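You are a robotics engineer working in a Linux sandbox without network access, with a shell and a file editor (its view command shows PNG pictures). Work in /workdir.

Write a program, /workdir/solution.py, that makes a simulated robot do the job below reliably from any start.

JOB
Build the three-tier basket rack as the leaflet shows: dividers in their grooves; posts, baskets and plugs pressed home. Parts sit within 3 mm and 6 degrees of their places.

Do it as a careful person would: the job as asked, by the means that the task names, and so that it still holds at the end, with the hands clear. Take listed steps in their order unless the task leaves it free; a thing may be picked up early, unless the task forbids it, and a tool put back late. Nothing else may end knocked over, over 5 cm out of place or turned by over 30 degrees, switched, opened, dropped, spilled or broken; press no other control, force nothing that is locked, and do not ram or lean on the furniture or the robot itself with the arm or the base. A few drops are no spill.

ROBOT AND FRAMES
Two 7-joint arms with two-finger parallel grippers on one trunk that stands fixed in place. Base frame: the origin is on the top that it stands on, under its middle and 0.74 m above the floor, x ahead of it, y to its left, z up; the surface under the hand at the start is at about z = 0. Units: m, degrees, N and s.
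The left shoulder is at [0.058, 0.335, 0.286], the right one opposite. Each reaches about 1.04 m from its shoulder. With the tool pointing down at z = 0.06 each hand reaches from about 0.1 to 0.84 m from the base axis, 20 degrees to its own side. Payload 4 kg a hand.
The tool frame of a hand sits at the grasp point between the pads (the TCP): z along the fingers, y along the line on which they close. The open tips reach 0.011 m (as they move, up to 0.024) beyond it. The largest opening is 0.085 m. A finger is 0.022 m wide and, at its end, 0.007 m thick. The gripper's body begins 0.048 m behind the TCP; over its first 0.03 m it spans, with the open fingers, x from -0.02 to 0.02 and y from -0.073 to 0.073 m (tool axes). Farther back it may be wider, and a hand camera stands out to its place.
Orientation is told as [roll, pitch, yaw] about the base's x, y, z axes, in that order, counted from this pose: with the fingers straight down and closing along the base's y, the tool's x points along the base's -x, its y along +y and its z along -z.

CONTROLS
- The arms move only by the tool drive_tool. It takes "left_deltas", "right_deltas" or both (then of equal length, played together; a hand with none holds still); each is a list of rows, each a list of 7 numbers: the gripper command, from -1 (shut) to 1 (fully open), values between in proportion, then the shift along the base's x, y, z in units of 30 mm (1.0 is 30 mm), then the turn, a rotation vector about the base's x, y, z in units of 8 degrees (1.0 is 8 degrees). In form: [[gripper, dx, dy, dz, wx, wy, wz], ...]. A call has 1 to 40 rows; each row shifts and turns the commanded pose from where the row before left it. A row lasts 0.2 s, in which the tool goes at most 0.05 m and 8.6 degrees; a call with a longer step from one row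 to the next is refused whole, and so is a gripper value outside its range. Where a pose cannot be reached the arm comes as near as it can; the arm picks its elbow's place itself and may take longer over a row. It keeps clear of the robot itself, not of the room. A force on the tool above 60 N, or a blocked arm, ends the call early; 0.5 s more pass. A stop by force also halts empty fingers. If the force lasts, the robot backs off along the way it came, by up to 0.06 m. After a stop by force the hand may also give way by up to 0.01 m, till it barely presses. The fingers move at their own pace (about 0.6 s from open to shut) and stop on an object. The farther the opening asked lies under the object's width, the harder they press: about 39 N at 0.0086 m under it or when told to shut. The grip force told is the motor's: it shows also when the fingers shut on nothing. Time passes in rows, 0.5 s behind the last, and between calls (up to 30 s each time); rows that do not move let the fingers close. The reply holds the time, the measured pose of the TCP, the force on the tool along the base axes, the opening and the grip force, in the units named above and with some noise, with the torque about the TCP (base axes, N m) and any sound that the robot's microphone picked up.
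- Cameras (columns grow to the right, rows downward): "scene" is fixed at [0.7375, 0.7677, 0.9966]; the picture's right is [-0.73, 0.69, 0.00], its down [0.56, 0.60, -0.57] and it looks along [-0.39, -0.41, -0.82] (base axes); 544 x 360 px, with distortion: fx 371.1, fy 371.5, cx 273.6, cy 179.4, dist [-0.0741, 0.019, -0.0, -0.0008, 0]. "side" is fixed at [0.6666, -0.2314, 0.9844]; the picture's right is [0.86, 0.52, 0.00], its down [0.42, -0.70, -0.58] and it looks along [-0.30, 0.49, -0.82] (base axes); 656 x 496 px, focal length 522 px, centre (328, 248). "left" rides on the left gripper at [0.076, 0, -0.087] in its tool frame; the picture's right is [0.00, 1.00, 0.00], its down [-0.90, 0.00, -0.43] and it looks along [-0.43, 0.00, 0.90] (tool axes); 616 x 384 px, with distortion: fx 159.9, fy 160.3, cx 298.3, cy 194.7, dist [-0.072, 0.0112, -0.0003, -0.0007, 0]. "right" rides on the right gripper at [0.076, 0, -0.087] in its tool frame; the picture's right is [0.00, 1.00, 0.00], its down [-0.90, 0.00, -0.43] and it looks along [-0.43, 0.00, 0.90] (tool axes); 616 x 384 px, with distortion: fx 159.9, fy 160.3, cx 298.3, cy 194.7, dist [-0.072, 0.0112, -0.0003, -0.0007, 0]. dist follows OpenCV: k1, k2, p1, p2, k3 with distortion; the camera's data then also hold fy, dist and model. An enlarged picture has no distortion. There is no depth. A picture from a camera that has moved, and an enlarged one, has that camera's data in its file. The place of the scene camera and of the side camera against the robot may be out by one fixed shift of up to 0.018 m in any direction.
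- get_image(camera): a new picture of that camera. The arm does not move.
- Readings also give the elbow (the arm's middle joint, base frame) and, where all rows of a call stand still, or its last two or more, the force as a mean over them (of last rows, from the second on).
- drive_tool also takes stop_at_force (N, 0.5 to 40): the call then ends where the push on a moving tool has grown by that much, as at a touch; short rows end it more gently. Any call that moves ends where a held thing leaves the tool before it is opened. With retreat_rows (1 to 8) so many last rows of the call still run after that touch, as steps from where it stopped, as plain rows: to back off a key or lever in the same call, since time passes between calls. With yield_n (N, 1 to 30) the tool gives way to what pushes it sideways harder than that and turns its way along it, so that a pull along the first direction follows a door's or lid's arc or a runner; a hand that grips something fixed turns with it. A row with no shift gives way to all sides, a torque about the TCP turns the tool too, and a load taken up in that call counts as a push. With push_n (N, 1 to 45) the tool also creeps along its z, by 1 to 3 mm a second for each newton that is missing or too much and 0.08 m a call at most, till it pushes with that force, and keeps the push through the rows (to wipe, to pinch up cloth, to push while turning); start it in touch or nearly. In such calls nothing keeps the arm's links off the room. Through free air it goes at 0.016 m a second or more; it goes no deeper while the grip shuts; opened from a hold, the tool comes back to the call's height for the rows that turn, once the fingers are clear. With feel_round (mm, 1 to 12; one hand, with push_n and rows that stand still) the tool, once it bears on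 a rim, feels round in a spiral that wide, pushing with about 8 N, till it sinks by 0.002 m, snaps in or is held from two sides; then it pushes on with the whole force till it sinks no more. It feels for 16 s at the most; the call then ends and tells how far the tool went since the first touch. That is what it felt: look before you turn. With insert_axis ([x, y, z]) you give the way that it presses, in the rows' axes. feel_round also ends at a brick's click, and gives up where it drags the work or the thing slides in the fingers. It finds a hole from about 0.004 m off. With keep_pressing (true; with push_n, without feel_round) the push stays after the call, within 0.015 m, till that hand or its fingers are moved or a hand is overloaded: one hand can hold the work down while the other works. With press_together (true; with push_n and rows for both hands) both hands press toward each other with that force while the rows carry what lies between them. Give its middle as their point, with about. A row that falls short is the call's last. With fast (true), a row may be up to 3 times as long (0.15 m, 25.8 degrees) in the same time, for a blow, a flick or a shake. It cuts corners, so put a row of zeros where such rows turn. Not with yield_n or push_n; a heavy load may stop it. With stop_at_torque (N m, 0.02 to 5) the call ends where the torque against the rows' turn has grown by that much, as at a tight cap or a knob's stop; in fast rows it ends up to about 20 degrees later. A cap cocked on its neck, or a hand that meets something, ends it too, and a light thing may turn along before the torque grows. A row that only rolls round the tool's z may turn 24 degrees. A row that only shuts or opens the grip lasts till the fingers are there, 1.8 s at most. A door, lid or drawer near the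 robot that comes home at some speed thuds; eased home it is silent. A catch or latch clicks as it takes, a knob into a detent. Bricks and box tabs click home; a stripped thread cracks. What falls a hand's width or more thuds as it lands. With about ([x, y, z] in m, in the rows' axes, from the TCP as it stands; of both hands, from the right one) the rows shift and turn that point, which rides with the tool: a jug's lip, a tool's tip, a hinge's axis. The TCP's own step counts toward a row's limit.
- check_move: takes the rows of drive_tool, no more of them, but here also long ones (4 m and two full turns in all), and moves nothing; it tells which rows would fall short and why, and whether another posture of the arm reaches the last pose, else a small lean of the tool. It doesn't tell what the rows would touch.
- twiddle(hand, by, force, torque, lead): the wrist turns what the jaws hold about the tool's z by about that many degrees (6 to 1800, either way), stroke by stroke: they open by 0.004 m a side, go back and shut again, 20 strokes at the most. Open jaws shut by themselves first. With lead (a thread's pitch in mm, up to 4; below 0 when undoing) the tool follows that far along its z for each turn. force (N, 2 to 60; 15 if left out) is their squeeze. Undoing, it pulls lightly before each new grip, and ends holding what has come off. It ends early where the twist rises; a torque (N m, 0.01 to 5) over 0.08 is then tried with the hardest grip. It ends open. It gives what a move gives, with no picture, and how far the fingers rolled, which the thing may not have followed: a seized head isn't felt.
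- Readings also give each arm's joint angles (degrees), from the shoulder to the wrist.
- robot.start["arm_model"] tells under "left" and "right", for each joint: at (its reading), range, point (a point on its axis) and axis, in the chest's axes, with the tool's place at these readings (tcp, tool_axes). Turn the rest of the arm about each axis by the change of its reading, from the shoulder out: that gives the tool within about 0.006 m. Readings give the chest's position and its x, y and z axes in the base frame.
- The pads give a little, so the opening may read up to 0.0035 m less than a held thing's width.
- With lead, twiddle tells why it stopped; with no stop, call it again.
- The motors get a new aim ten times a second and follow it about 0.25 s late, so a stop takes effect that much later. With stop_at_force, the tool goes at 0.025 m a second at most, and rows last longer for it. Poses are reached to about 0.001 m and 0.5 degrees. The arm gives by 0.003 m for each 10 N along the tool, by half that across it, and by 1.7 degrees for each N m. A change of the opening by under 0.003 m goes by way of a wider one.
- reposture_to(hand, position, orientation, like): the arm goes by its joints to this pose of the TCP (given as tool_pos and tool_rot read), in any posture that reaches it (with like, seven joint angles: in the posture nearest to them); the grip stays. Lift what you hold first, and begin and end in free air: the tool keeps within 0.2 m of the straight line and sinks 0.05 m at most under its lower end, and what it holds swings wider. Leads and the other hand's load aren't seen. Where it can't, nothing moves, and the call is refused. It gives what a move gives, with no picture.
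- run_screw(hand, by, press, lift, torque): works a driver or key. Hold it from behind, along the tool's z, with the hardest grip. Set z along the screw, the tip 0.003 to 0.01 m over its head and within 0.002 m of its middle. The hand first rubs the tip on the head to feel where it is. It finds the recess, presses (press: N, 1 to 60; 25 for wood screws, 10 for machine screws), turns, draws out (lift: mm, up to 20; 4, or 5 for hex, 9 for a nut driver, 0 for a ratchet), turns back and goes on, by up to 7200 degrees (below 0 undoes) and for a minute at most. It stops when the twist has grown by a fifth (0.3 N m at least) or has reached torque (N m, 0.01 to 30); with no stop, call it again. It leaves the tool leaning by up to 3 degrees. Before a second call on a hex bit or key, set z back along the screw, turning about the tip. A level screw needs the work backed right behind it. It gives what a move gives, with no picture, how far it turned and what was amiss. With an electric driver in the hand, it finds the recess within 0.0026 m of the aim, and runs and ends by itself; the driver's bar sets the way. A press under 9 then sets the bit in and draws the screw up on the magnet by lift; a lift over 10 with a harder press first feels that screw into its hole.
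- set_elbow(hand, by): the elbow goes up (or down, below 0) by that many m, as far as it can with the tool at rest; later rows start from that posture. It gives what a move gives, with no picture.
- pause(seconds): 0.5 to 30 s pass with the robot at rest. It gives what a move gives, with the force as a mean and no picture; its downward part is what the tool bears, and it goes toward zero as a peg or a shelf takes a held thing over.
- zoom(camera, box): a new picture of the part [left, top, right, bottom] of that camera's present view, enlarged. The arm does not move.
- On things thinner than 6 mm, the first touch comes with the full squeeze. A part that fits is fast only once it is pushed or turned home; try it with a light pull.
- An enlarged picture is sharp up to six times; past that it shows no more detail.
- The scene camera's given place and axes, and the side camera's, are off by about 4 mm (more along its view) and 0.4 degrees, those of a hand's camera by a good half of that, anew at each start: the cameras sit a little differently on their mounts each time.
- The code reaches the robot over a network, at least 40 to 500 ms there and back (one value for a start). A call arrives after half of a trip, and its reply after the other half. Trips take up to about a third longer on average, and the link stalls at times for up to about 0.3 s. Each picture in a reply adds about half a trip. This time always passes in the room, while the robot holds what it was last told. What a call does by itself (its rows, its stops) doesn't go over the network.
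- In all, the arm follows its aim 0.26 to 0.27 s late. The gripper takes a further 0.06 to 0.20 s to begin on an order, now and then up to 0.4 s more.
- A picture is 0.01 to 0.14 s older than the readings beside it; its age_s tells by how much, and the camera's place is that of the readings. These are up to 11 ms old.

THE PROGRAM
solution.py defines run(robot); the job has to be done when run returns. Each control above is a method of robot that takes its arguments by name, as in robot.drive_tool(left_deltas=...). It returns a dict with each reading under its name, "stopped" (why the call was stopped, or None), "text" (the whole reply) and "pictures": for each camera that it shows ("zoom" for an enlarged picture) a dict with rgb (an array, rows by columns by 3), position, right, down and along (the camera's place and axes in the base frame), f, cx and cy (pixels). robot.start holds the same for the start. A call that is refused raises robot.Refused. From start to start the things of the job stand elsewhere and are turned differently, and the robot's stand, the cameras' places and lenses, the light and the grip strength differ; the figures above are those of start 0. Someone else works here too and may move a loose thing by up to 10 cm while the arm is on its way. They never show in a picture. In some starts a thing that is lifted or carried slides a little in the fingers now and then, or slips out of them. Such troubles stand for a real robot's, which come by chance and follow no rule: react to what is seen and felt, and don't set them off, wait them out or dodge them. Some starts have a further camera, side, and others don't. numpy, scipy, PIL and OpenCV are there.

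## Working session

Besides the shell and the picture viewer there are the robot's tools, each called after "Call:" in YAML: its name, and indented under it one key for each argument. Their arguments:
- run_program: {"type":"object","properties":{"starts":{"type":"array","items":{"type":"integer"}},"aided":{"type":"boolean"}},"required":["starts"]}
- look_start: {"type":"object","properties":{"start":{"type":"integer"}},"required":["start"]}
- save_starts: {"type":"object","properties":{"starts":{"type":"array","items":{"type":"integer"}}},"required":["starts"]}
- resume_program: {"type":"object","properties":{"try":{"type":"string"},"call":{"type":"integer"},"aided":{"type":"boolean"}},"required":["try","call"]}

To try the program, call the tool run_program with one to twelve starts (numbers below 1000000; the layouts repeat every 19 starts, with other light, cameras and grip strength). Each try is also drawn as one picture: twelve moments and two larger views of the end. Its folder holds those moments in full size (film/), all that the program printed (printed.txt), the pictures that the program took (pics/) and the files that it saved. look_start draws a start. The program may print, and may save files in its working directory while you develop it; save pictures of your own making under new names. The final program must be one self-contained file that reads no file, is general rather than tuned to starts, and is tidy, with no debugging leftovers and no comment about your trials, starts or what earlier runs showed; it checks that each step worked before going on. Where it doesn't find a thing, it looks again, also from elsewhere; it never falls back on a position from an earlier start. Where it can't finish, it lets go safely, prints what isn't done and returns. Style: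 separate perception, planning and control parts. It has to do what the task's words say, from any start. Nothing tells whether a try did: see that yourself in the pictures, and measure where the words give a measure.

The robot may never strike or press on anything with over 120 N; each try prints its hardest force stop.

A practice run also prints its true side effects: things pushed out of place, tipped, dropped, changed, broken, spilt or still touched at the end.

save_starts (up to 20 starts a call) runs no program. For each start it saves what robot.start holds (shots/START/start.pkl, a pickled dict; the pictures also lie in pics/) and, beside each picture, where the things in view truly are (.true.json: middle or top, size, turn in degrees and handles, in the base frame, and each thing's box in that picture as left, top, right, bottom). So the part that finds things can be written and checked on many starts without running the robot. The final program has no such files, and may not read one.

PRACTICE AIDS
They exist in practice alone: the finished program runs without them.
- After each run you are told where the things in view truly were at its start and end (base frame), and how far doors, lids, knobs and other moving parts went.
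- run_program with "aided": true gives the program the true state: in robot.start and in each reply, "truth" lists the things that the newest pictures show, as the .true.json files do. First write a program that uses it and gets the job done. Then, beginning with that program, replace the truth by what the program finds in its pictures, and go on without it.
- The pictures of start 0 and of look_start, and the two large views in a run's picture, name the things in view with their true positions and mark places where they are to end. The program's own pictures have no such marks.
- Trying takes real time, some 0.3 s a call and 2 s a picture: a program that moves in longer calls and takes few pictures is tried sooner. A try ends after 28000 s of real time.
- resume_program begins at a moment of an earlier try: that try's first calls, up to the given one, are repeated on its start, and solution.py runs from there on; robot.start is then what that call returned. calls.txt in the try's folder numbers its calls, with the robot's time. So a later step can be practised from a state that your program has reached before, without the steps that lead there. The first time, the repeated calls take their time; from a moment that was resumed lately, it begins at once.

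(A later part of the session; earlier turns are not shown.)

```bash
cd /workdir && cat src/40_control.py src/50_scout.py
```

```text
# ======================================================================================
# Control: the arms' moves, with what they felt and heard
# ======================================================================================

class Link:
    """Calls the robot, keeps its latest readings and counts the snaps that it heard."""

    def __init__(self, robot):
        self.robot, self.readings = robot, dict(robot.start)
        self.snaps, self.checks = 0, []

    def call(self, control, **arguments):
        try:
            reply = getattr(self.robot, control)(**arguments)
        except self.robot.Refused as refusal:
            raise Trouble(f"{control} was refused: {refusal}") from refusal
        self.readings.update(reply)
        self.snaps += sum(line.count("snap") for line in reply["text"].splitlines() if "heard" in line)
        for check in self.checks:
            check()
        return reply


class Arm:
    """One arm with its gripper."""

    SHIFT_UNIT, TURN_UNIT = 0.030, 8.0
    OPENINGS, COMMANDS = (0, 0.013, 0.021, 0.030, 0.042, 0.064, 0.085), (-1, -0.7, -0.5, -0.3, 0, 0.5, 1)

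    def __init__(self, link, hand, workshop):
        self.link, self.hand = link, hand
        self.linkage = Linkage(link.readings, hand)
        self.planner = Planner(self.linkage, workshop)
        self.command = 1.0
        self.load = None
        link.checks.append(self._check_load)

    def _reading(self, name):
        return np.array(self.link.readings[f"{self.hand}_{name}"], float)

    @property
    def pose(self):
        roll, pitch, yaw = self._reading("tool_rot")
        return tool_pose(self._reading("tool_pos"), yaw, pitch, roll)

    @property
    def posture(self):
        return np.radians(self._reading("joint angles"))

    @property
    def opening(self):
        return float(self._reading("grip_width"))

    @property
    def force(self):
        return self._reading("contact_force")

    @property
    def load_pose(self):
        return self.pose @ self.load.pose

    def _check_load(self):
        """Keeps a held part's pose up to date, and notices when it is gone."""
        if self.load:
            part, before = self.load.part, self.load.part.pose[:3, 3]
            part.pose = self.load_pose
            if self.opening < 0.4 * self.load.hold.width:
                self.load = None
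                raise Lost(part, "slipped from the fingers", (before + 2 * part.pose[:3, 3]) / 3)

    def correct_load(self, pose):
        self.load.pose, self.load.part.pose = inverse(self.pose) @ pose, pose

    def hide_in(self, view):
        for screen in hand_screens(self.opening):
            view.hide(transform(self.pose, screen))

    def _drive(self, steps, **options):
        rows = [[self.command, *map(float, step[:3] / self.SHIFT_UNIT), *map(float, step[3:] / self.TURN_UNIT)]
                for step in np.asarray(steps, float)]
        return self.link.call("drive_tool", **{f"{self.hand}_deltas": rows}, **options)

    def set_opening(self, opening):
        command = float(np.interp(opening, self.OPENINGS, self.COMMANDS))
        if command != self.command:
            self.command = command
            self._drive(np.zeros((1, 6)))

    def _reposture(self, pose, posture):
        angles = Rotation.from_matrix(pose[:3, :3] @ FINGERS_DOWN).as_euler("xyz", degrees=True)
        reply = self.link.call("reposture_to", hand=self.hand, position=pose[:3, 3].tolist(),
                               orientation=angles.tolist(), like=np.degrees(posture).tolist())
        if reply["stopped"]:
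            self.hold_still()
            raise Trouble(f"the {self.hand} arm was stopped: {reply['stopped']}")

    def _posture_for(self, pose):
        (posture,), (slack,) = self.linkage.solve(pose, near=self.posture)
        if slack <= 0:
            raise Trouble(f"a pose is out of the {self.hand} arm's reach")
        return posture

    def move_to(self, pose, within=0.001):
        """Goes to a pose close by, and again if it ends farther off than wished."""
        for _ in range(3):
            self._reposture(pose, self._posture_for(pose))
            if np.linalg.norm((self.pose - pose)[:2, 3]) < within:
                break

    def travel(self, pose, posture=None):
        """Goes to the pose by a clear route."""
        here, posture = self.posture, self._posture_for(pose) if posture is None else posture
        route = self.planner.route(here, posture, self.opening, self.load)
        if route is None:
            raise Trouble(f"the {self.hand} arm has no clear route")
        stops = []
        for station in route:
            pieces = 1 + int(np.degrees(np.abs(station - here)[:6].max()) / 55)
            stops += [here + (station - here) * (i + 1) / pieces for i in range(pieces)]
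            here = station
        for stop in stops[:-1]:
            self._reposture(self.linkage.forward(stop)[0][0], stop)
        self._reposture(pose, posture)

    def glide(self, shift, step=0.010, **options):
        """Moves the tool in a straight line; tells whether it was stopped."""
        rows = int(np.clip(np.ceil(np.linalg.norm(shift) / step), 1, 40))
        return bool(self._drive(np.tile(np.r_[shift, 0, 0, 0] / rows, (rows, 1)), **options)["stopped"])

    def probe(self, shift, force):
        """Moves slowly in a straight line until the push has grown by the force; tells whether it did."""
        return self.glide(shift, 0.004, stop_at_force=force)

    def push_down(self, force):
        self._drive(np.zeros((6, 6)), push_n=force, insert_axis=[0.0, 0.0, -1.0])

    def hold_still(self):
        """Lets a moment pass, in which fingers that have lost their part shut."""
        self._drive(np.zeros((3, 6)))


class Camera:
    """A hand's camera. It takes enlarged pictures, which have no distortion."""

    def __init__(self, link, arm):
        self.link, self.arm = link, arm
        picture = link.readings["pictures"][arm.hand]
        self.mount = np.zeros(6)
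        self.whole = View(picture, self.mount)
        self.distortion = picture.get("dist", (0, 0))[:2]
        self.lens = inverse(arm.pose) @ self.whole.told

    def view(self, points, least=1.6):
        """A picture, enlarged at least so many times, of the part of the view that holds the points."""
        local = transform(inverse(nudged(self.arm.pose @ self.lens, self.mount)), points)
        rays = np.clip(local[:, :2] / np.maximum(local[:, 2:], 0.01), -1.4, 1.4)
        square = (rays ** 2).sum(1, keepdims=True)
        pixels = rays * (1 + self.distortion[0] * square + self.distortion[1] * square ** 2) * self.whole.focal + self.whole.centre
        size = self.whole.size * np.clip((np.ptp(pixels, axis=0) / self.whole.size).max(), 1 / 6, 1 / least)
        corner = np.clip((pixels.min(0) + pixels.max(0) - size) / 2, 0, self.whole.size - size)
        reply = self.link.call("zoom", camera=self.arm.hand, box=[int(side) for side in (*corner, *(corner + size))])
        view = View(reply["pictures"]["zoom"], self.mount)
        self.arm.hide_in(view)
        return view


class Station:
    """Both arms. One works at a time, while the other waits out of its way."""

    PARKED = {"left": tool_pose((0.37, 0.68, 0.36), -140), "right": tool_pose((0.33, -0.33, 0.38), -140)}

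    def __init__(self, robot, workshop):
        self.link = Link(robot)
        self.arms = {hand: Arm(self.link, hand, workshop) for hand in HANDS}
        self.cameras = {hand: Camera(self.link, self.arms[hand]) for hand in HANDS}
        self.parked = {hand: self.arms[hand].linkage.solve(self.PARKED[hand])[0][0] for hand in HANDS}
        for hand in HANDS:
            self.other(hand).planner.other_parked = self.arms[hand].planner.body(self.parked[hand], 0.085)

    def other(self, hand):
        return self.arms[HANDS[1 - HANDS.index(hand)]]

    def mind(self, hand):
        """Gives the arm, with its planner told where the other one is."""
        other = self.other(hand)
        self.arms[hand].planner.other_arm = other.planner.body(other.posture, other.opening)
        return self.arms[hand]

    def is_parked(self, hand):
        return bool(gap_between(self.arms[hand].pose, self.PARKED[hand]) < 0.02)

    def park(self, hand):
        if not self.is_parked(hand):
            self.mind(hand).travel(self.PARKED[hand], self.parked[hand])

    def use(self, hand):
        self.park(self.other(hand).hand)
        return self.mind(hand)

    def look(self, hand, points, distance, slant=15, bearing=None, wrist=None, least=1.6):
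        """Moves the hand's camera to face the points, and takes their picture; None where it can't."""
        arm, camera = self.mind(hand), self.cameras[hand]
        plan = plan_look(arm.planner, arm.posture, camera.lens, np.mean(points, 0), distance, slant, bearing,
                         arm.opening, arm.load, wrist)
        if plan is None or arm.planner.route(arm.posture, plan[1], arm.opening, arm.load) is None:
            return None
        arm.travel(*plan)
        return camera.view(points, least)


# ======================================================================================
# Looking: where the cameras go, and what is made of their pictures
# ======================================================================================

def area_corners(area, height=BOARD):
    return lattice(area[::2], area[1::2], (height,))


def area_around(place, reach):
    return np.r_[place[:2] - reach, place[:2] + reach]


def area_of(points):
    return np.r_[points[:, :2].min(0), points[:, :2].max(0)]


class Scout:
    """Points the cameras, and keeps the workshop up to date with what they see."""

    AREA = (0.08, -0.29, 0.54, 0.79)
    GROUND_TOPS = (BOARD + BASKET_HEIGHT, TABLE + BASKET_HEIGHT)

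    def __init__(self, station, workshop):
        self.station, self.workshop = station, workshop

    def _look(self, points, distance, slant, bearing=None, least=2.0, first=None):
        """A picture of the points by the first hand's camera or the handier one, or else by the other; None where neither can."""
        leftness = np.mean(points, 0)[1] - 0.22 + 0.12 * (self.station.is_parked("right") - self.station.is_parked("left"))
        for hand in HANDS[::1 if (first == "left" if first else leftness > 0) else -1]:
            self.station.use(hand)
            view = self.station.look(hand, points, distance, slant, bearing, least=least)
            if view:
                return view
        return None

    def _sweep(self, bearing):
        """Pictures of the work area strip by strip, each with the area that it shows."""
        x0, y0, x1, y1 = self.AREA
        for low, high in itertools.pairwise(np.linspace(y0, y1, 5)):
            view = self._look(area_corners((x0, low, x1, high)), 0.42, 25, bearing)
            if view:
                yield view, (x0, max(y0, low - 0.14), x1, min(y1, high + 0.14))

    # --- The kit as it is laid out ---

    def survey(self):
        """Finds the kit. Until it is known, the arms keep above its tallest part."""
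        workshop = self.workshop
        workshop.ground.pose = pose_of((BOARD + POST_LENGTH) * UP)
        fits = {"post": [], "divider": [], "plug": []}
        for bearings in ((35, -35), (0,), (75, -75)):
            shots = [shot for bearing in bearings for shot in self._sweep(bearing)]
            for colour in ("blue", "pink", "yellow"):
                if not workshop.basket(colour):
                    self._note_basket(colour, [view for view, _ in shots])
            for kind in filter(workshop.missing, fits):
                stances = standing(kind, BOARD) + (standing(kind, TABLE) if kind == "plug" else [])
                fits[kind] += [fit for view, area in shots for fit in search(view, kind, stances, area, workshop.bulky)]
                self._note(kind, fits[kind])
            if not any(map(workshop.missing, ("basket", "post", "divider"))):
                break
        workshop.ground.pose = pose_of(BOARD * UP)
        if not workshop.basket("blue"):
            raise Hopeless("the blue basket is not to be seen")

    def _note_basket(self, colour, views):
        pose = find_basket(views, colour, (BLUE_TOP,) if colour == "blue" else self.GROUND_TOPS)
        if pose is not None:
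            self.workshop.add(Part("basket", self._calibrate(pose) if colour == "blue" else pose, colour, colour == "blue"))

    def _note(self, kind, fits):
        """Adds the parts that several pictures show at one place, as far as such parts are still missing."""
        for pose in agreed_on(kind, fits):
            if self.workshop.missing(kind) and self.workshop.is_free(middle_of(kind, pose)):
                self.workshop.add(Part(kind, pose))

    def _calibrate(self, pose):
        """Corrects the cameras' mounts by the blue basket, which stands at about the pose; gives its exact pose."""
        sightings = []
        for hand in HANDS:
            self.station.use(hand)
            for wrist, distance, slant in ((-100, 0.20, 10), (-30, 0.27, 45), (35, 0.32, 8), (100, 0.22, 30)):
                view = self.station.look(hand, transform(pose, BASKET_HULL), distance, slant, wrist=wrist)
                sightings.append(view and sight_basket(view, "blue", pose, FREE))
        sightings = [sighting for sighting in sightings if sighting and gap_between(sighting.pose, pose) < 0.012]
        if len(sightings) < 4:
            raise Hopeless("the blue basket is not seen well enough to set the cameras by it")
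        return calibrate(sightings, [self.station.cameras[hand].mount for hand in HANDS], BLUE_TOP)

    # --- A part that was moved or has fallen ---

    def _shots(self, place):
        """Pictures from all sides of a place, if one is given, and then of the whole work area. Each comes with
        the area that it shows and with the basket that it looks into, if any."""
        def into(baskets, bearing):
            for basket in baskets:
                rim = transform(basket.pose, SOCKETS)
                yield self._look(rim, 0.27, 15, bearing, 1.6), area_of(rim), basket

        baskets = self.workshop.open_baskets
        for bearing in (40, -50, 130, -140) if place is not None else ():
            area = area_around(place, 0.16)
            yield self._look(area_corners(area), 0.34, 20, bearing), area, None
            yield from into([basket for basket in baskets if np.hypot(*(basket.pose[:2, 3] - place[:2])) < 0.22], bearing)
        for bearing in (35, -35, 90, -90):
            yield from ((view, area, None) for view, area in self._sweep(bearing))
            yield from into(baskets, bearing)

    def _candidates(self, kind, view, area, basket):
        """The poses at which a picture seems to show a part that is not yet known, the likeliest first."""
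        if basket:
            floor = basket.pose[2, 3] + FLOOR_LEVEL
            stances = standing(kind, floor) + lying(kind, floor + 0.15 * HEIGHT[kind])
            known = [part for part in self.workshop.bulky if part.kind not in ("basket", "leg")]
        else:
            stances, known = standing(kind, BOARD) + standing(kind, TABLE) + lying(kind, BOARD), self.workshop.bulky
        least = {"plug": 0.48, "post": 0.40, "divider": 0.34}[kind]
        return [fit.pose for fit in search(view, kind, stances, area, known)[:2] if fit.support > least]

    def _examine(self, kind, pose, view):
        """The exact pose of a part that a picture seems to show, from close pictures of it; None if it is not there."""
        facing = bearing_of(pose[:3, 0 if kind == "divider" else 2]) + 90
        looks = [self._look(corners_of(kind, pose, 0.025), 0.21, 28, facing + turn, 1.6) for turn in (0, 90, 180)]
        views = [view, *filter(None, looks)]
        fit = pin_down(views, kind, pose)
        return settled(kind, fit.pose) if len(views) > 1 and fit.support > 0.4 and looks_right_in(views, kind, fit.pose) else None

    def _poses_seen(self, kind, colour, place, seats):
        """The exact poses at which a missing part is seen, as the search goes on: above its seats first."""
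        for seat in seats:
            if kind != "basket" and place is not None and np.hypot(*(seat[:2, 3] - place[:2])) < 0.03:
                yield self.inspect(kind, colour, seat)
        tried = []
        for view, area, basket in self._shots(place):
            if view and kind == "basket":
                yield find_basket([view], colour, (*self.GROUND_TOPS, *(seat[2, 3] for seat in seats)))
            elif view:
                for pose in self._candidates(kind, view, area, basket):
                    if sum(np.linalg.norm(middle_of(kind, pose) - other) < 0.025 for other in tried) < 2:
                        tried.append(middle_of(kind, pose))
                        yield self._examine(kind, pose, view)

    def find(self, kind, colour, place, seats):
        """Looks for a missing part, first round the place where it last was; gives it, or None."""
        for pose in self._poses_seen(kind, colour, place, seats):
            if pose is not None and self.workshop.is_free(middle_of(kind, pose)):
                self.workshop.parts.append(Part(kind, pose, colour, examined=True))
                return self.workshop.parts[-1]
        return None

    # --- Measuring and checking ---

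    def confirm(self, hand, part):
        """Whether the hand's camera sees a loose part stand about where it was; if so, its pose is brought up to date."""
        camera, kind = self.station.cameras[hand], part.kind
        if lean_of(part.pose) > 2:
            return False
        if kind == "basket":
            view = camera.view(corners_of(kind, part.pose, 0.012), 1.3)
            sighting = sight_basket(view, part.colour, part.pose, FREE, 40)
            if not (sighting and rim_agrees(view, part.colour, sighting.pose)):
                return False
            pose = at_rest(sighting.pose, self.GROUND_TOPS)
        else:
            view = camera.view(corners_of(kind, part.pose, 0.02))
            fits = [fit for stances in (standing, upside_down) for fit in search(
                view, kind, stances(kind, BOARD) + stances(kind, TABLE), area_around(part.pose[:3, 3], 0.015), tries=8)]
            if not fits or best_of(fits).support < 0.42 or lean_of(best_of(fits).pose) > 35:
                return False
            pose = best_of(fits).pose
        part.pose = turned_like(kind, pose, part.pose)
        return True

    def measure_basket(self, basket, view):
        """Brings the place of a basket of the rack up to date, if the picture shows its floor."""
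        sighting = sight_basket(view, basket.colour, basket.pose)
        if sighting and gap_between(sighting.pose, basket.pose) < 0.008:
            basket.pose = sighting.pose

    def measure_posts(self, basket, places, hand, bearing):
        """The poses of the posts that should stand at these places on a basket; None for one that is not there."""
        corners = np.vstack([corners_of("post", basket.pose @ place, 0.008) for place in places])
        view = self._look(corners, 0.32, 0, bearing, 1.4, hand)
        if view:
            self.measure_basket(basket, view)
        poses = []
        for seat in basket.pose @ np.array(places):
            fit = view and Matcher([view], "post", seat, (0.001, 0.001, 0.0003, 0.012, 0.012, 0), seat @ pose_of(-POST_LENGTH * UP)).best()
            poses.append(fit.pose if fit and fit.support > 0.4 else self.inspect("post", "", seat))
        return poses

    def _side_view(self, arm, points):
        """A picture of what an arm holds, taken by the other hand's camera from the side of a finger; or None."""
        other = self.station.other(arm.hand)
        side = arm.pose[:3, 1] * np.sign(arm.pose[:3, 1] @ (other.linkage.shoulder - arm.pose[:3, 3]))
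        view = self.station.look(other.hand, points, 0.30, 55, bearing_of(side))
        self.station.mind(arm.hand)
        if view:
            arm.hide_in(view)
        return view

    def measure_load(self, arm):
        """Finds how a held part sits in the fingers. Where that is in doubt, the other hand's camera looks as well."""
        load, camera = arm.load, self.station.cameras[arm.hand]
        kind, guess = load.part.kind, arm.load_pose
        if kind == "basket":
            sighting = sight_basket(camera.view(transform(guess, HOLES)), load.part.colour, guess, FREE)
            if sighting:
                arm.correct_load(sighting.pose)
            return
        corners = corners_of(kind, guess, 0.012)
        views = [(kind == "post" or load.hold.passing) and camera.view(corners), load.doubts and self._side_view(arm, corners)]
        views = list(filter(None, views))
        if views:
            fit = Matcher(views, kind, guess, (0.003, 0.0005, 0.003, 0.004, 0.06, 0.004), arm.pose @ pose_of(0.012 * UP)).best()
            if fit.support > 0.4 and (load.doubts or max(misplacement(kind, fit.pose, guess)) > 0.0025):
                arm.correct_load(fit.pose)

    def inspect(self, kind, colour, seat):
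        """The pose of a part that should be in its seat, as pictures show it; None if it is not about there."""
        if kind == "basket":
            for bearing in (None, 90, -90):
                view = self._look(transform(seat, SOCKETS), 0.22, 10, bearing, 1.6)
                sighting = view and sight_basket(view, colour, seat, FREE, 40)
                if sighting:
                    return sighting.pose
            return None
        view = self._look(corners_of(kind, seat, 0.02), 0.22, 30, yaw_of(seat) + 90 if kind == "divider" else None)
        if view is None:
            return None
        fit = Matcher([view], kind, seat, (0.002, 0.002, 0.002, 0.04, 0.04, 0.03 * (kind == "divider"))).best()
        if fit.support > 0.3 and is_home(kind, fit.pose, seat) and looks_right_in([view], kind, fit.pose):
            return fit.pose
        return self._examine(kind, seat, view)
```

```bash
cd /workdir && cat dev/debug.py dev/drops.py dev/fake.py dev/ev
```

```text
# ---------------------------------------------------------------- development only
import builtins, pickle, sys, traceback, time as _time
np.set_printoptions(suppress=True, precision=4, linewidth=200)
_log = open('log.txt', 'w')
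def log(*a): builtins.print(*a, file=_log, flush=True)
def print(*a): log('PRINT', *a); builtins.print(*a)
_call = Link.call
_n = [0]
_truth = []
_B = []
def _moved(r):
    T = r.get('truth') or []
    for t in T:
        c = np.array(t['centre']); same = [u for u in _truth if u['name'] == t['name']]
        u = min(same, key=lambda u: np.linalg.norm(c - u['centre'])) if same else None
        if u is None or np.linalg.norm(c - u['centre']) > 0.0015 or abs(t['tilt'] - u['tilt']) > 1:
            log('      TRUE', t['name'], t['centre'], 'yaw', t['yaw'], 'tilt', t['tilt']); _truth.append(t)
def ps(P): return f'{(P[:3,3]*1000).round(1)} {Rotation.from_matrix(P[:3,:3]).as_euler("xyz",degrees=True).round(1)}'
def _caller():
    names = [f.name for f in traceback.extract_stack()]
    return next((n for n in names[::-1] if n in ('_sweep', '_shots', '_examine', '_calibrate', 'confirm', 'measure_posts', '_side_view', 'measure_load', 'inspect', 'bring', 'survey') or n.startswith('x_')), names[-5])
def _logged(self, control, **a):
    _n[0] += 1
    checks, self.checks = self.checks, []
    try:
        r = _call(self, control, **a)
    except Trouble as e:
        log(f'#{_n[0]} {control} REFUSED', str(e)[:300], a); raise
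    finally:
        self.checks = checks
    if control in ('zoom', 'get_image'):
        tag = _caller()
        for k, p in r['pictures'].items():
            q = dict(p); q['readings'] = {k: v for k, v in self.readings.items() if k.startswith(('left_', 'right_', 'truth'))}; q['camera'] = a['camera']
            q['rgb'] = None; q['tag'] = tag
            if _B:
                q['mount'] = _B[0].station.cameras[a['camera']].mount.copy()
                q['parts'] = [(x.kind, x.colour, x.fitted, x.pose) for x in _B[0].workshop.parts]
                arm = _B[0].loaded_arm; q['load'] = arm and (arm.load.part.kind, arm.load.part.colour, arm.load_pose, arm.hand)
            cv2.imwrite(f'c{_n[0]:04d}.png', p['rgb'][:, :, ::-1]); pickle.dump(q, open(f'c{_n[0]:04d}.pkl', 'wb'))
        log(f'#{_n[0]} {control}', a['camera'], tag); _moved(r)
    else:
        h = a.get('hand') or ('left' if 'left_deltas' in a else 'right')
        d = ''
        if control == 'drive_tool':
            rows = np.array(a[h + '_deltas']); d = f'g={rows[-1,0]:.2f} d={(rows[:,1:4].sum(0)*30).round(1)} ' + ' '.join(f'{k[:4]}={v}' for k, v in a.items() if 'deltas' not in k and 'axis' not in k)
        if control == 'reposture_to':
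            d = f"err={((np.array(r[h+'_tool_pos'])-a['position'])*1000).round(1)} dq={np.abs(np.array(r[h+'_joint angles'])-a['like']).max():.1f}"
        log(f"#{_n[0]} t={r['t']:.1f} {h[0]} {control[:5]} {d} -> {r[h+'_tool_pos']} {r[h+'_tool_rot']} F{r[h+'_contact_force']} T{r[h+'_ft_torque']} w={r[h+'_grip_width']}", 'STOP:' + str(r['stopped'])[:90] if r['stopped'] else '')
        for l in r['text'].split('\n'):
            if not l.startswith(('t:', 'left_', 'right_', 'chest', 'stopped')) and 'allow a turn' not in l and 'as much as was asked' not in l and l.strip(): log('      >>', l[:330])
    for check in checks: check()
    return r
Link.call = _logged
def _after(owner, name, fn):
    old = getattr(owner, name) if not isinstance(owner, dict) else owner[name]
    def new(*a, **k):
        t = _time.process_time(); r = old(*a, **k); m = fn(r, *a, **k)
        if m: log(f'  @{name}', m, f'({_time.process_time() - t:.1f}s)')
        return r
    if isinstance(owner, dict): owner[name] = new
    else: setattr(owner, name, new)
_G = globals()
_after(Builder, '__init__', lambda r, s, robot: _B.append(s))
_after(_G, 'search', lambda r, v, kind, *a, **k: f'{kind} ' + ' '.join(f'{f.support:.2f}@{(middle_of(kind, f.pose)*1000).round().astype(int).tolist()}' for f in r[:10] if f.support > 0.3))
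_after(_G, 'sight_basket', lambda r, v, c, g, *a, **k: _caller() not in ('_sweep', 'survey', '_calibrate') and f'{c} ' + (f'{len(r.holes)} {ps(r.pose)} d={ps(inverse(g) @ r.pose)}' if r else 'None'))
_after(_G, 'rim_agrees', lambda r, *a: _caller() != 'survey' and str(r))
_after(_G, 'pin_down', lambda r, v, kind, pose: f'{kind} {r.support:.2f} {ps(r.pose)} mid {(middle_of(kind, r.pose) * 1000).round(1)} lean {lean_of(r.pose):.0f} from {(middle_of(kind, pose) * 1000).round()} lean {lean_of(pose):.0f}')
_after(_G, 'plan_offer', lambda r, *a: str(r and ps(r[0])))
_after(Matcher, 'best', lambda r, s, *a: _caller() != '_examine' and f'{s.kind} {r.support:.2f} {ps(r.pose)} d={ps(inverse(s._pose(np.zeros(6))) @ r.pose)} foot={((transform(r.pose, (0, 0, -HEIGHT[s.kind])) - transform(s._pose(np.zeros(6)), (0, 0, -HEIGHT[s.kind]))) * 1000).round(1)}')
def _cal(r, s, pose):
    pickle.dump({h: s.station.cameras[h].mount for h in HANDS}, open('mounts.pk', 'wb'))
    return f'{ps(r)} {[np.r_[s.station.cameras[h].mount[:3] * 1000, np.degrees(s.station.cameras[h].mount[3:])].round(2) for h in HANDS]}'
_after(Scout, '_calibrate', _cal)
_after(Scout, 'survey', lambda r, s: '\n' + '\n'.join(f'    {p.name} {ps(p.pose)}' for p in s.workshop.parts if p.kind in COUNT))
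_after(Scout, 'measure_posts', lambda r, *a: ps(r))
_after(Scout, 'inspect', lambda r, s, kind, c, seat: 'None' if r is None else f'{kind} off {(np.array(misplacement(kind, r, seat)) * 1000).round(1)}')
_after(Scout, 'find', lambda r, *a: 'None' if r is None else f'{r.name} {ps(r.pose)}')
_after(Scout, 'confirm', lambda r, s, h, p: f'{r} {ps(p.pose)}')
_after(Builder, 'choose_grasp', lambda r, *a, **k: f'===== {r[1].part.name} {r[1].part.pose[:3, 3]} {r[0]} hold {r[1].hold.cost:.2f} passing={r[1].hold.passing} cost {r[1].cost:.2f}')
_after(Builder, 'bring', lambda r, s, arm, base, slots: f'seat {ps(r[1])}')
_after(Builder, 'press', lambda r, *a, **k: f'height {r * 1000:.1f}')
_route = Planner.route
def _timed_route(self, *a, **k):
    t = _time.process_time(); r = _route(self, *a, **k); t = _time.process_time() - t
    if t > 2 or r is None: log(f'  @route {r and len(r)} ({t:.1f}s)')
    return r
Planner.route = _timed_route
_gone = Builder._has_gone_in
def _gone2(self, arm, seat, snaps):
    d0 = (arm.load_pose - seat)[:3, 3] * 1000; r = _gone(self, arm, seat, snaps)
    log('  @entered', arm.load.part.kind, r, 'touch', d0.round(1), 'then', ((arm.load_pose - seat)[:3, 3] * 1000).round(1)); return r
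Builder._has_gone_in = _gone2
_run = run
def run(robot):
    try: _run(robot)
    except Exception: log(traceback.format_exc()); builtins.print('CRASH')


# deliberate drops, to practise the recovery
DROP = {"divider": 0.45, "post": 0.3, "basket": 0.35, "plug": 0.55}
Builder.MOST_FAILURES = 16
_rng = [None]
def _release(arm, shift):
    load = arm.load; arm.load = None
    log('  @DROP', load.part.name, 'at', (arm.pose @ load.pose)[:3, 3])
    arm.command = float(np.interp(load.hold.width + 0.02, arm.OPENINGS, arm.COMMANDS)); arm._drive(np.tile(np.r_[shift, 0, 0, 0] / 3, (3, 1)))
    arm.load = load; arm.set_opening(0)
_travel = Arm.travel
def _travel2(self, pose, posture=None):
    load = self.load
    if _rng[0] is None: _rng[0] = np.random.default_rng(int(abs(self.link.robot.start['left_tool_pos'][0]) * 1e4) + SEED)
    rng = _rng[0]
    if load and not getattr(load.part, 'seen', False) and not load.doubts and not load.hold.passing:
        load.part.seen = True
        if rng.random() < DROP[load.part.kind]:
            route = [self.posture] + self.planner.route(self.posture, posture, self.opening, load)
            ends = np.cumsum([0] + [np.abs(b - a).max() for a, b in zip(route, route[1:])])
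            u = np.clip(rng.uniform(-0.05, 1.1), 0, 1) * ends[-1]
            at = lambda u: np.array([np.interp(u, ends, column) for column in np.array(route).T])
            for e, q in zip(ends[1:], route[1:]):
                if e < u: self._reposture(self.linkage.forward(q)[0][0], q)
            if u > 0: self._reposture(self.linkage.forward(at(u))[0][0], at(u))
            ahead = self.linkage.forward(at(u + 0.12))[0][0][:3, 3] - self.pose[:3, 3]
            _release(self, ahead * (u > 0))
    return _travel(self, pose, posture)
Arm.travel = _travel2
_find = Scout.find
def _find2(self, *a):
    r = _find(self, *a)
    if r: r.seen = True
    return r
Scout.find = _find2
def _build(self):
    self.scout.survey()
    for step in self.steps:
        failures, trouble = 0, None
        while slots := [slot for slot in step if not slot.filled]:
            n = len(slots)
            try:
                try:
                    if trouble: self.recover(trouble, slots)
                    else: self.fill_one(slots)
                    trouble = None
                    if sum(not s.filled for s in step) < n: failures = 0
                except Trouble as new:
                    failures, trouble = failures + 1, new
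                    print(f"{slots[0].name}: {trouble}")
                    if failures > 4: raise Hopeless("a step keeps failing")
            except Hopeless as e:
                print('GIVEN UP', slots[0].name, e)
                if slots[0].kind == 'basket' or (slots[0].kind == 'post' and getattr(slots[0], 'x', 0)): raise
                for s in slots: s.x = 1
                if self.loaded_arm: self.lower(self.loaded_arm)
                for p in self.workshop.loose(slots[0].kind):
                    if p.fallen: p.fitted = True
                slots[0].filled = True; failures, trouble = 0, None
Builder.build = _build
SEED = 0
"""dry run of the job with an ideal robot and given perception: python dev/fake.py 0,1,2"""
import sys,os,pickle,numpy as np,time,glob,json
os.makedirs('/workdir/tmp/fake',exist_ok=True); os.chdir('/workdir/tmp/fake')
SRC=''.join(open(f).read() for f in sorted(glob.glob('/workdir/src/*.py')))
exec(SRC)
class Fake:
    class Refused(Exception): pass
    def __init__(s,n):
        s.start=pickle.load(open(f'/workdir/shots/{n}/start.pkl','rb')); s.r=dict(s.start); s.r['text']=''; s.L={h:Linkage(s.start,h) for h in HANDS}
        s.q={h:np.radians(s.start[h+'_joint angles']) for h in HANDS}; s.width={h:0 for h in HANDS}; s.far=0; s.high=0; s.pics=0
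    def out(s,h):
        P=s.L[h].forward(s.q[h])[0][0]
        s.r[h+'_tool_pos']=P[:3,3].round(4).tolist(); s.r[h+'_tool_rot']=Rotation.from_matrix(P[:3,:3]@FINGERS_DOWN).as_euler('xyz',degrees=True).round(1).tolist(); s.r[h+'_joint angles']=np.degrees(s.q[h]).round(1).tolist()
        if B and B[0].loaded_arm: s.far=max(s.far,P[0,3]); s.high=max(s.high,P[2,3])
        return dict(s.r,pictures={})
    def reposture_to(s,hand,position,orientation,like):
        s.r['text']=''; s.r['stopped']=None; s.r['t']+=0.8+0.052*np.abs(np.array(like)-np.degrees(s.q[hand])).max(); s.q[hand]=np.radians(like); return s.out(hand)
    def drive_tool(s,left_deltas=None,right_deltas=None,**kw):
        h='left' if left_deltas else 'right'; rows=np.array(left_deltas or right_deltas); P=s.L[h].forward(s.q[h])[0][0]
        d=rows[:,1:4].sum(0)*0.03; s.r['stopped']=None; arm=B[0].station.arms[h]
        if kw.get('stop_at_force') in (3,4) and d[2]<0: d[2]+=0.008 if kw['stop_at_force']==4 else 0.004; s.r['stopped']='force'
        if kw.get('stop_at_force')==2.5: d*=0.75
        P[:3,3]+=d; s.q[h]=s.L[h].solve(P,near=s.q[h])[0][0]; s.r['t']+=0.2*len(rows)+0.7
        s.r['text']='heard: snap' if 'push_n' in kw else ''
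        s.r[h+'_grip_width']=max(s.width[h],float(np.interp(rows[-1,0],Arm.COMMANDS,Arm.OPENINGS)))
        if rows[-1,0]>-1 and s.held.get(h): s.width[h]=0
        s.held[h]=rows[-1,0]==-1 and s.width[h]>0
        return s.out(h)
    held={}
    def zoom(s,camera,box):
        s.pics+=1; p=dict(s.start['pictures'][camera]); p['rgb']=p['rgb']*0; return dict(s.r,pictures={'zoom':p})
B=[]
def truth(n):
    T={}
    for f in glob.glob(f'/workdir/shots/{n}/pics/*.true.json'):
        j=json.load(open(f))
        for t in (j if isinstance(j,list) else next(v for v in j.values() if isinstance(v,list))): T[t['name'],tuple(t['centre'])]=t
    return list(T.values())
def setup(n,R,plugs):
    T=truth(n); dx=0.05*(n==12)
    def tp(t):
        k=[k for k in HEIGHT if k in t['name']][0]; return level_pose(np.array(t['centre'])+(0,0,HEIGHT[k]/2),t['yaw']-90*(k=='divider'))
    def nb(s,colour,views):
        t=[t for t in T if colour in t['name']]
        if colour=='blue': s.workshop.add(Part('basket',s._calibrate(level_pose((0.218+dx,0.3,BLUE_TOP),90)),'blue',True))
        else: s.workshop.add(Part('basket',tp(t[0]) if t else level_pose((0.218+dx,0.62,0.06),90),colour))
    def note(s,kind,fits):
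        P={'post':[level_pose((x+dx,y,0.1195)) for x in (.35,.415) for y in (-.105,-.059,-.013,.033)],'divider':[level_pose((.385+dx,y,.061)) for y in (.55,.595,.64,.685)],
           'plug':([tp(t) for t in T if 'plug' in t['name']]+[level_pose(p) for p in plugs])[:4]}[kind]
        rng=np.random.default_rng(n)
        for i,p in enumerate(P):
            s.workshop.add(Part(kind,p))
            if FALL and i%2==0:
                while True:
                    q=shifted(lying(kind,BOARD)[-rng.integers(1,18)*(1 if kind=='plug' else 2) if i else -1],(rng.uniform(.12,.46),rng.uniform(-.1,.6),0))
                    if len(s.workshop.near(middle_of(kind,q),0.03 if kind=='plug' else 0.06))==1: break
                [x for x in s.workshop.parts if x.kind==kind][-1].pose=q
    globals()['search']=lambda *a,**k: []
    Scout.inspect=lambda s,kind,c,seat: seat
    def fd(s,kind,c,place,seats): print('FIND',kind); return None
    Scout.find=fd
    Scout._note_basket=nb; Scout._note=note
    Scout.confirm=lambda s,h,p: True
    Scout.measure_basket=lambda *a,**k: None
    Scout.measure_load=lambda *a,**k: None
    def cal(s,pose):
        for hand in HANDS:
            s.station.use(hand)
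            for wrist, distance, slant in ((-100, 0.20, 10), (-30, 0.27, 45), (35, 0.32, 8), (100, 0.22, 30)):
                if not s.station.look(hand, transform(pose, BASKET_HULL), distance, slant, wrist=wrist): print('no calib look',hand,wrist)
        return pose
    Scout._calibrate=cal
    Matcher.best=lambda s,*a: Fit(s._pose(np.zeros(6)),1,1)
    Builder.__init__=lambda s,r,o=INIT: (o(s,r),B.insert(0,s))[0]
    def cg(s,*a,o=CG,**k):
        t=time.time(); r=o(s,*a,**k); pass
        if V: print(f"t={R.r['t']:.0f} {r[1].part.name} {r[1].part.pose[:3,3].round(3)} {r[0]} hold {r[1].hold.cost:.2f} cost {r[1].cost:.2f} ({time.time()-t:.1f}s) far {R.far:.2f} high {R.high:.2f}"); R.far=R.high=0
        R.costs.append(f'{r[0][0]}{r[1].cost:.1f}'); return r
    Builder.choose_grasp=cg
    def gr(s,arm,grasp,o=GR):
        R.width[arm.hand]=grasp.hold.width; return o(s,arm,grasp)
    Builder.grip=gr
    def pr(s,*a,o=PR,**k): o(s,*a,**k); return 0
    Builder.press=pr
INIT,CG,PR,GR=Builder.__init__,Builder.choose_grasp,Builder.press,Builder.grip
FALL=os.environ.get('FALL')
if __name__=='__main__':
  V=len(sys.argv)>2
  for n in eval(f'[{sys.argv[1]}]'):
    R=Fake(n); R.costs=[]; B.clear(); setup(n,R,[(0.171,0.147,0.035),(0.488,-0.151,0.023),(0.323,0.308,0.035),(0.49,0.437,0.023)])
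    t=time.time(); run(R); print(n,' '.join(R.costs),f"sim {R.r['t']:.0f} wall {time.time()-t:.0f} pics {R.pics} far {R.far:.2f}")
#!/bin/bash
# compact event list of a run:  dev/ev runs/016_start4 [from] [to]
awk -v a=${2:-0} -v b=${3:-99999} '/^#[0-9]+/{n=substr($1,2)+0} n>=a && n<=b {print n": "$0}' $1/log.txt | grep -E "@DROP|PRINT|@find|@plan_offer|passing=True" | sed -E 's/ on the (blue|pink|yellow) basket//; s/ +/ /g; s/PRINT //' | cut -c1-130
```

```bash
cd /workdir && sed -n 1,330p src/30_planning.py
```

```text
# ======================================================================================
# Planning: the arms' kinematics, clearances and routes
# ======================================================================================

class Linkage:
    """One arm's kinematics, for many postures at a time. Joint angles are in rad."""

    def __init__(self, start, hand):
        model = start["arm_model"][hand]
        chest = pose_of(start["chest position"], np.array(start["chest axes"]).T)
        self.zero = np.radians(model["at"])
        self.limits = np.radians(model["range"])
        self.points = transform(chest, model["point"])
        self.axes = unit(np.array(model["axis"]) @ chest[:3, :3].T)
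        self.tool = chest @ pose_of(model["tcp"], Rotation.from_matrix(np.array(model["tool_axes"]).T).as_matrix())
        self.shoulder = self.points[1]

    def forward(self, q):
        """The tool's poses, and a point and the axis of each joint."""
        q = np.atleast_2d(q)
        turn, shift = np.tile(np.eye(3), (len(q), 1, 1)), np.zeros((len(q), 3))
        points, axes = np.empty((len(q), 7, 3)), np.empty((len(q), 7, 3))
        for i in range(7):
            points[:, i], axes[:, i] = turn @ self.points[i] + shift, turn @ self.axes[i]
            cross = np.cross(np.eye(3), self.axes[i])
            angle = (q[:, i] - self.zero[i])[:, None, None]
            turn = turn @ (np.eye(3) + np.sin(angle) * cross + (1 - np.cos(angle)) * (cross @ cross))
            shift = points[:, i] - turn @ self.points[i]
        poses = np.tile(np.eye(4), (len(q), 1, 1))
        poses[:, :3, :3], poses[:, :3, 3] = turn @ self.tool[:3, :3], turn @ self.tool[:3, 3] + shift
        return poses, points, axes

    def _first_guess(self, goals):
        q = np.tile(np.sign(self.zero[3]) * np.radians([0, 15, 0, 95, 0, 70, 0]), (len(goals), 1))
        _, points, _ = self.forward(q[:1])
        ahead = points[0, 5] - self.shoulder
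        wrists = goals[:, :3, 3] - 0.31 * goals[:, :3, 2] - self.shoulder
        swing = np.arctan2(wrists[:, 1], wrists[:, 0]) - np.arctan2(ahead[1], ahead[0])
        q[:, 0] = _wrapped(swing * np.sign(self.axes[0, 2]))
        poses, _, axes = self.forward(q)
        have, want = poses[:, :3, 1], goals[:, :3, 1]
        q[:, 6] = np.arctan2((np.cross(have, want) * axes[:, 6]).sum(1), (have * want).sum(1))
        return q

    def solve(self, goals, near=None):
        """Elbow-up postures for the poses, and how far (rad) each stays inside the joints' limits."""
        goals = np.reshape(goals, (-1, 4, 4))
        q = self._first_guess(goals) if near is None else np.broadcast_to(near, (len(goals), 7)).copy()
        free, open_ = [0, 1, 3, 4, 5, 6], np.arange(len(goals))
        for _ in range(40):
            poses, points, axes = self.forward(q[open_])
            twist = Rotation.from_matrix(goals[open_, :3, :3] @ poses[:, :3, :3].transpose(0, 2, 1)).as_rotvec()
            error = np.hstack([goals[open_, :3, 3] - poses[:, :3, 3], 0.3 * twist])
            jacobian = np.concatenate([np.cross(axes, poses[:, None, :3, 3] - points), 0.3 * axes], 2)[:, free]
            normal = jacobian @ jacobian.transpose(0, 2, 1) + 1e-5 * np.eye(6)
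            step = np.linalg.solve(normal, jacobian @ error[..., None])[..., 0]
            step *= np.minimum(1, 0.35 / np.maximum(np.abs(step).max(1, keepdims=True), 1e-9))
            q[np.ix_(open_, free)] += step
            open_ = open_[np.linalg.norm(error, axis=1) > 1e-4]
            if not len(open_):
                break
        if near is None:
            q = _wrapped(q)
        slack = np.minimum(q - self.limits[:, 0], self.limits[:, 1] - q)
        slack[:, 3] = np.minimum(slack[:, 3], np.abs(q[:, 3]) - np.radians(15))
        slack[:, 5] = np.minimum(slack[:, 5], np.sign(self.zero[3]) * q[:, 5] - np.radians(5))
        slack = slack.min(1)
        slack[open_] = -1.0
        return q, slack


def _wrapped(angles):
    return (angles + np.pi) % (2 * np.pi) - np.pi


CAMERA_PLACE = (0.076, 0, -0.087)


def tip_length(opening):
    """How far the finger tips reach beyond the TCP."""
    return float(np.interp(opening, (0, 0.02, 0.042, 0.064, 0.085), (0.024, 0.024, 0.022, 0.018, 0.011)))


def finger_balls(opening):
    half, tip = opening / 2, tip_length(opening)
    side = [(0.0065, half + 0.0045, tip - 0.004, 0.0045), (0.005, half + 0.007, tip - 0.014, 0.007),
            (0.005, half + 0.007, tip - 0.026, 0.007), (0.005, half + 0.010, tip - 0.036, 0.009)]
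    return np.array([(i * x, j * y, z, r) for x, y, z, r in side for i in (-1, 1) for j in (-1, 1)])


def finger_corners(opening):
    """The corners of each finger."""
    half, tip = opening / 2, tip_length(opening)
    profile = [(half, tip), (half + 0.007, tip), (half + 0.014, tip - 0.008), (half, tip - 0.038), (half + 0.020, tip - 0.038)]
    return [np.array([(x, side * y, z) for x in (-0.011, 0.011) for y, z in profile]) for side in (-1, 1)]


def hand_screens(opening):
    """The corners of what a hand hides in pictures: its fingers, and the links behind them."""
    links = lattice((-0.02, 0.02), np.array([-1, 1]) * (opening / 2 + 0.031), (tip_length(opening) - 0.040, -0.06))
    return [finger + 0.0015 * UP for finger in finger_corners(opening)] + [links]


def palm_balls(opening):
    half, tip, knuckle = opening / 2, tip_length(opening), 0.048 + 0.15 * opening
    side = [(0.006, half + 0.017, tip - 0.049, 0.014), (0.006, (half + 0.017 + knuckle) / 2, tip - 0.070, 0.014),
            (0.006, knuckle, tip - 0.092, 0.015)]
    links = [(i * x, j * y, z, r) for x, y, z, r in side for i in (-1, 1) for j in (-1, 1)]
    body = [(0, -0.016, -0.070, 0.023), (0, 0.016, -0.070, 0.023), (0, 0, -0.098, 0.038), (0, 0, -0.125, 0.042),
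            (-0.043, 0, -0.102, 0.024), (0.080, 0, -0.100, 0.027), (0.050, 0, -0.110, 0.020),
            (0.058, -0.028, -0.155, 0.024), (0.058, 0, -0.155, 0.024), (0.058, 0.028, -0.155, 0.024)]
    wrist = [(0, 0, z, 0.046) for z in (-0.16, -0.20, -0.24, -0.28)]
    return np.array(links + body + wrist)


def arm_balls(points):
    """Balls along the upper arm and the forearm, from the joints' points of many postures."""
    shoulder, elbow, wrist = points[:, 1, None], points[:, 3, None], points[:, 5, None]
    upper = shoulder + np.linspace(0.07, 1, 14)[:, None] * (elbow - shoulder)
    fore = elbow + np.linspace(0.12, 1, 8)[:, None] * (wrist - elbow)
    return np.concatenate([upper, fore], 1), np.r_[[0.050] * 13, 0.062, [0.048] * 7, 0.056]


class Obstacles:
    """Rounded boxes, each a pose with half sizes and a rounding."""

    def __init__(self, boxes):
        self.turns = np.array([pose[:3, :3] for pose, _, _ in boxes])
        self.middles = np.array([pose[:3, 3] for pose, _, _ in boxes])
        self.halves = np.array([half for _, half, _ in boxes], float)
        self.roundings = np.array([rounding for _, _, rounding in boxes], float)

    def clearance(self, centres, radii, most=0.06):
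        """The least gap of each set of balls; centres has the shape (sets, balls, 3)."""
        gaps = np.full(len(centres), most)
        reach = np.abs(self.turns) @ self.halves[..., None]
        reach = reach[..., 0] + (self.roundings + radii.max() + most)[:, None]
        close = ((centres.min(1) < (self.middles + reach)[:, None]) & (centres.max(1) > (self.middles - reach)[:, None])).all(2)
        for i in np.flatnonzero(close.any(1)):
            out = np.abs((centres[close[i]] - self.middles[i]) @ self.turns[i]) - self.halves[i]
            distance = np.linalg.norm(np.maximum(out, 0), axis=2) + np.minimum(out.max(2), 0)
            gaps[close[i]] = np.minimum(gaps[close[i]], (distance - radii).min(1) - self.roundings[i])
        return gaps


def boxes_of(part):
    return [(part.pose @ pose_of(middle), half, rounding) for middle, half, rounding in SOLIDS[part.kind]]


@dataclass
class Hold:
    """A way to hold a part: the tool's pose in the part's frame, the opening to come with and the one to expect.
    With some the finger tips first feel for the surface; some serve only to pass the part to the other hand."""
    pose: np.ndarray
    opening: float
    width: float
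    cost: float
    feels: bool = False
    passing: bool = False


@dataclass
class Load:
    """A held part, its pose in the tool frame, its hold, and how often there was cause to doubt that pose."""
    part: Part
    pose: np.ndarray
    hold: Hold
    doubts: int = 0


class Workshop:
    """What is known to stand in the room, and the places where parts stood before they were taken."""

    def __init__(self):
        self.ground = Part("ground", pose_of(BOARD * UP), fitted=True)
        self.parts = [self.ground]
        self.fixtures = list(ROOM)
        self.vacant = []

    def add(self, part):
        """Adds a part that stands as it was laid out, with what it stands on."""
        self.parts.append(part)
        if part.colour == "blue":
            self.parts += [Part("leg", part.pose @ pose_of(socket), fitted=True) for socket in SOCKETS]
            self.fixtures += [(shifted(pose, part.pose[:3, 3]), half, rounding) for pose, half, rounding in ROUND_KIT]
        elif part.kind in ("post", "divider"):
            self.parts.append(Part(f"{part.kind} holder", part.pose, fitted=True))

    def missing(self, kind):
        return COUNT[kind] - sum(part.kind == kind for part in self.parts)

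    def loose(self, kind, colour=""):
        return [part for part in self.parts if (part.kind, part.colour) == (kind, colour) and not part.fitted]

    def in_turn(self, kind, colour):
        """The loose parts in the order in which to take them: one that was just found, then those by a loose basket."""
        baskets = [part.pose[:3, 3] for part in self.parts if part.kind == "basket" and not part.fitted] or [self.middle]
        return sorted(self.loose(kind, colour), key=lambda part: (
            not (part.examined or part.fallen), np.linalg.norm(baskets - part.pose[:3, 3], axis=1).min()))

    def stands(self, kind):
        """The vacant places where such a part can stand."""
        return [place for place in self.vacant if place.kind == kind and lean_of(place.pose) < 2]

    def basket(self, colour):
        return next((part for part in self.parts if part.colour == colour), None)

    @property
    def open_baskets(self):
        """The baskets that can be looked into: the loose ones, and the uppermost of the rack."""
        baskets = [part for part in self.parts if part.kind == "basket"]
        uppermost = max((part for part in baskets if part.fitted), key=lambda part: part.pose[2, 3])
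        return [part for part in baskets if part is uppermost or not part.fitted]

    @property
    def bulky(self):
        """The known parts that could be taken for others, or hide them."""
        return [part for part in self.parts if part.kind in (*COUNT, "leg")]

    @property
    def middle(self):
        return self.basket("blue").pose[:3, 3]

    def is_free(self, place):
        return not any(part.kind in ("post", "divider", "plug", "leg") for part in self.near(place, 0.001))

    def near(self, place, distance):
        """The parts that come within the distance of a place."""
        ball = np.reshape(place, (1, 1, 3))
        return [part for part in self.parts if Obstacles(boxes_of(part)).clearance(ball, np.zeros(1), 0.1)[0] < distance]


@dataclass
class Trip:
    """The terms of a route: the hand's opening and load, the gap to keep, and how far ahead the tool may swing."""
    opening: float
    load: Load
    margin: float
    farthest: float = np.inf


@dataclass
class Planner:
    """Finds postures and routes for one arm that keep clear of the room and of the other arm.
    shunned holds the tool poses with which a step has failed."""
    linkage: Linkage
    workshop: Workshop
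    other_arm: list = ()
    other_parked: list = ()
    shunned: list = field(default_factory=list)

    def alone(self):
        """The planner as it will be once the other arm is parked."""
        return replace(self, other_arm=self.other_parked)

    def body(self, q, opening):
        """The arm and its hand as obstacles for the other arm."""
        poses, points, _ = self.linkage.forward(q)
        centres, radii = arm_balls(points)
        hand = np.vstack([finger_balls(opening), palm_balls(opening)])
        balls = zip([*centres[0], *transform(poses[0], hand[:, :3])], [*radii + 0.015, *hand[:, 3]])
        return [(pose_of(centre), (0, 0, 0), radius) for centre, radius in balls] + [self._column()]

    def _column(self):
        x, y, z = self.linkage.shoulder
        return pose_of((x, y, z / 2)), (0, 0, z / 2), 0.056

    def _obstacles(self, without, extra=()):
        boxes = [box for part in self.workshop.parts if part not in without for box in boxes_of(part)]
        return Obstacles([*boxes, *self.workshop.fixtures, *self.other_arm, *extra])

    def clearance(self, q, opening, load=None, touching=(), fingers=True):
        """The least gap for each posture. The fingers and the load may come near the parts in touching."""
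        poses, points, _ = self.linkage.forward(q)
        held = [load.part] if load else []

        def gaps(balls, without):
            centres = balls[:, :3] @ poses[:, :3, :3].transpose(0, 2, 1) + poses[:, None, :3, 3]
            upper, radii = arm_balls(points)
            to_arm = np.linalg.norm(centres[:, :, None] - upper[:, None, :10:2], axis=3) - radii[0]
            return np.minimum(self._obstacles(without, [self._column()]).clearance(centres, balls[:, 3]),
                              (to_arm.min(2) - balls[:, 3]).min(1))

        least = np.minimum(self._obstacles(held).clearance(*arm_balls(points)) + 0.004, gaps(palm_balls(opening), held))
        if fingers:
            least = np.minimum(least, gaps(finger_balls(opening), held + list(touching)))
        if load:
            balls = BALLS[load.part.kind].copy()
            balls[:, :3] = transform(load.pose, balls[:, :3])
            least = np.minimum(least, gaps(balls, held + list(touching)))
        return least

    def has_sight(self, poses, target):
        """For each tool pose, whether no part stands between the hand's camera and the target."""
        eyes = (poses @ np.r_[CAMERA_PLACE, 1])[:, None, :3]
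        beside = [self.workshop.ground] + self.workshop.near(target, 0.012)
        rays = eyes + np.linspace(0, 0.92, 40)[:, None] * (target - eyes)
        return self._obstacles(beside).clearance(rays, np.full(40, 0.008), 0.01) > 0

    def _stations(self, q, sideways):
        """Postures above, beyond and beside the tool's place at q."""
        pose = self.linkage.forward(q)[0][0]
        outward = unit((pose[:3, 3] - self.linkage.shoulder) * (1, 1, 0))
        shifts = [0 * outward, 0.08 * outward, 0.18 * outward, (0.12, 0, 0)] + [by * np.cross(UP, outward) for by in sideways]
        goals = [shifted(pose, rise * UP + shift) for rise in (0, 0.05, 0.11, 0.19, 0.29, 0.40) for shift in shifts
                 if (rise or np.any(shift)) and pose[2, 3] + rise < 0.62]
        postures, slack = self.linkage.solve(np.array(goals), near=q)
        return postures[slack > 0.02]

    def _leg_is_clear(self, a, b, ends, trip):
        share = np.linspace(0, 1, 2 + int(np.degrees(np.abs(b - a)[:6].sum() + np.abs(b - a)[6] / 3) / 2.0))
        postures = a + share[:, None] * (b - a)
        places = self.linkage.forward(postures)[0][:, :3, 3]
        from_a, from_b = (np.linalg.norm(places - places[i], axis=1) for i in (0, -1))
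        needed = np.minimum(trip.margin, np.minimum(ends[0] + 0.1 * from_a, ends[1] + 0.1 * from_b) - 0.002)
        return places[:, 0].max() < trip.farthest and all(
            (self.clearance(postures[some], trip.opening, trip.load) >= needed[some]).all() for some in (slice(None, None, 5), slice(None)))

    def route(self, start, goal, opening, load=None):
        """Postures to pass from start to goal, the goal included, or None. If it can, a load stays over the work."""
        ends = np.array([start, goal])
        trips = [Trip(opening, load, 0.022), Trip(opening, load, 0.012)]
        if load:
            trips.insert(0, Trip(opening, load, 0.022, max(*self.linkage.forward(ends)[0][:, 0, 3] + 0.02, self.workshop.middle[0] + 0.15)))
        if self._leg_is_clear(start, goal, self.clearance(ends, opening, load), trips[0]):
            return [goal]
        for trip, sideways in itertools.product(trips, ((), (-0.2, -0.08, 0.08, 0.2))):
            route = self._search(np.vstack([ends] + [self._stations(q, sideways) for q in ends]), trip)
            if route:
                return route
```

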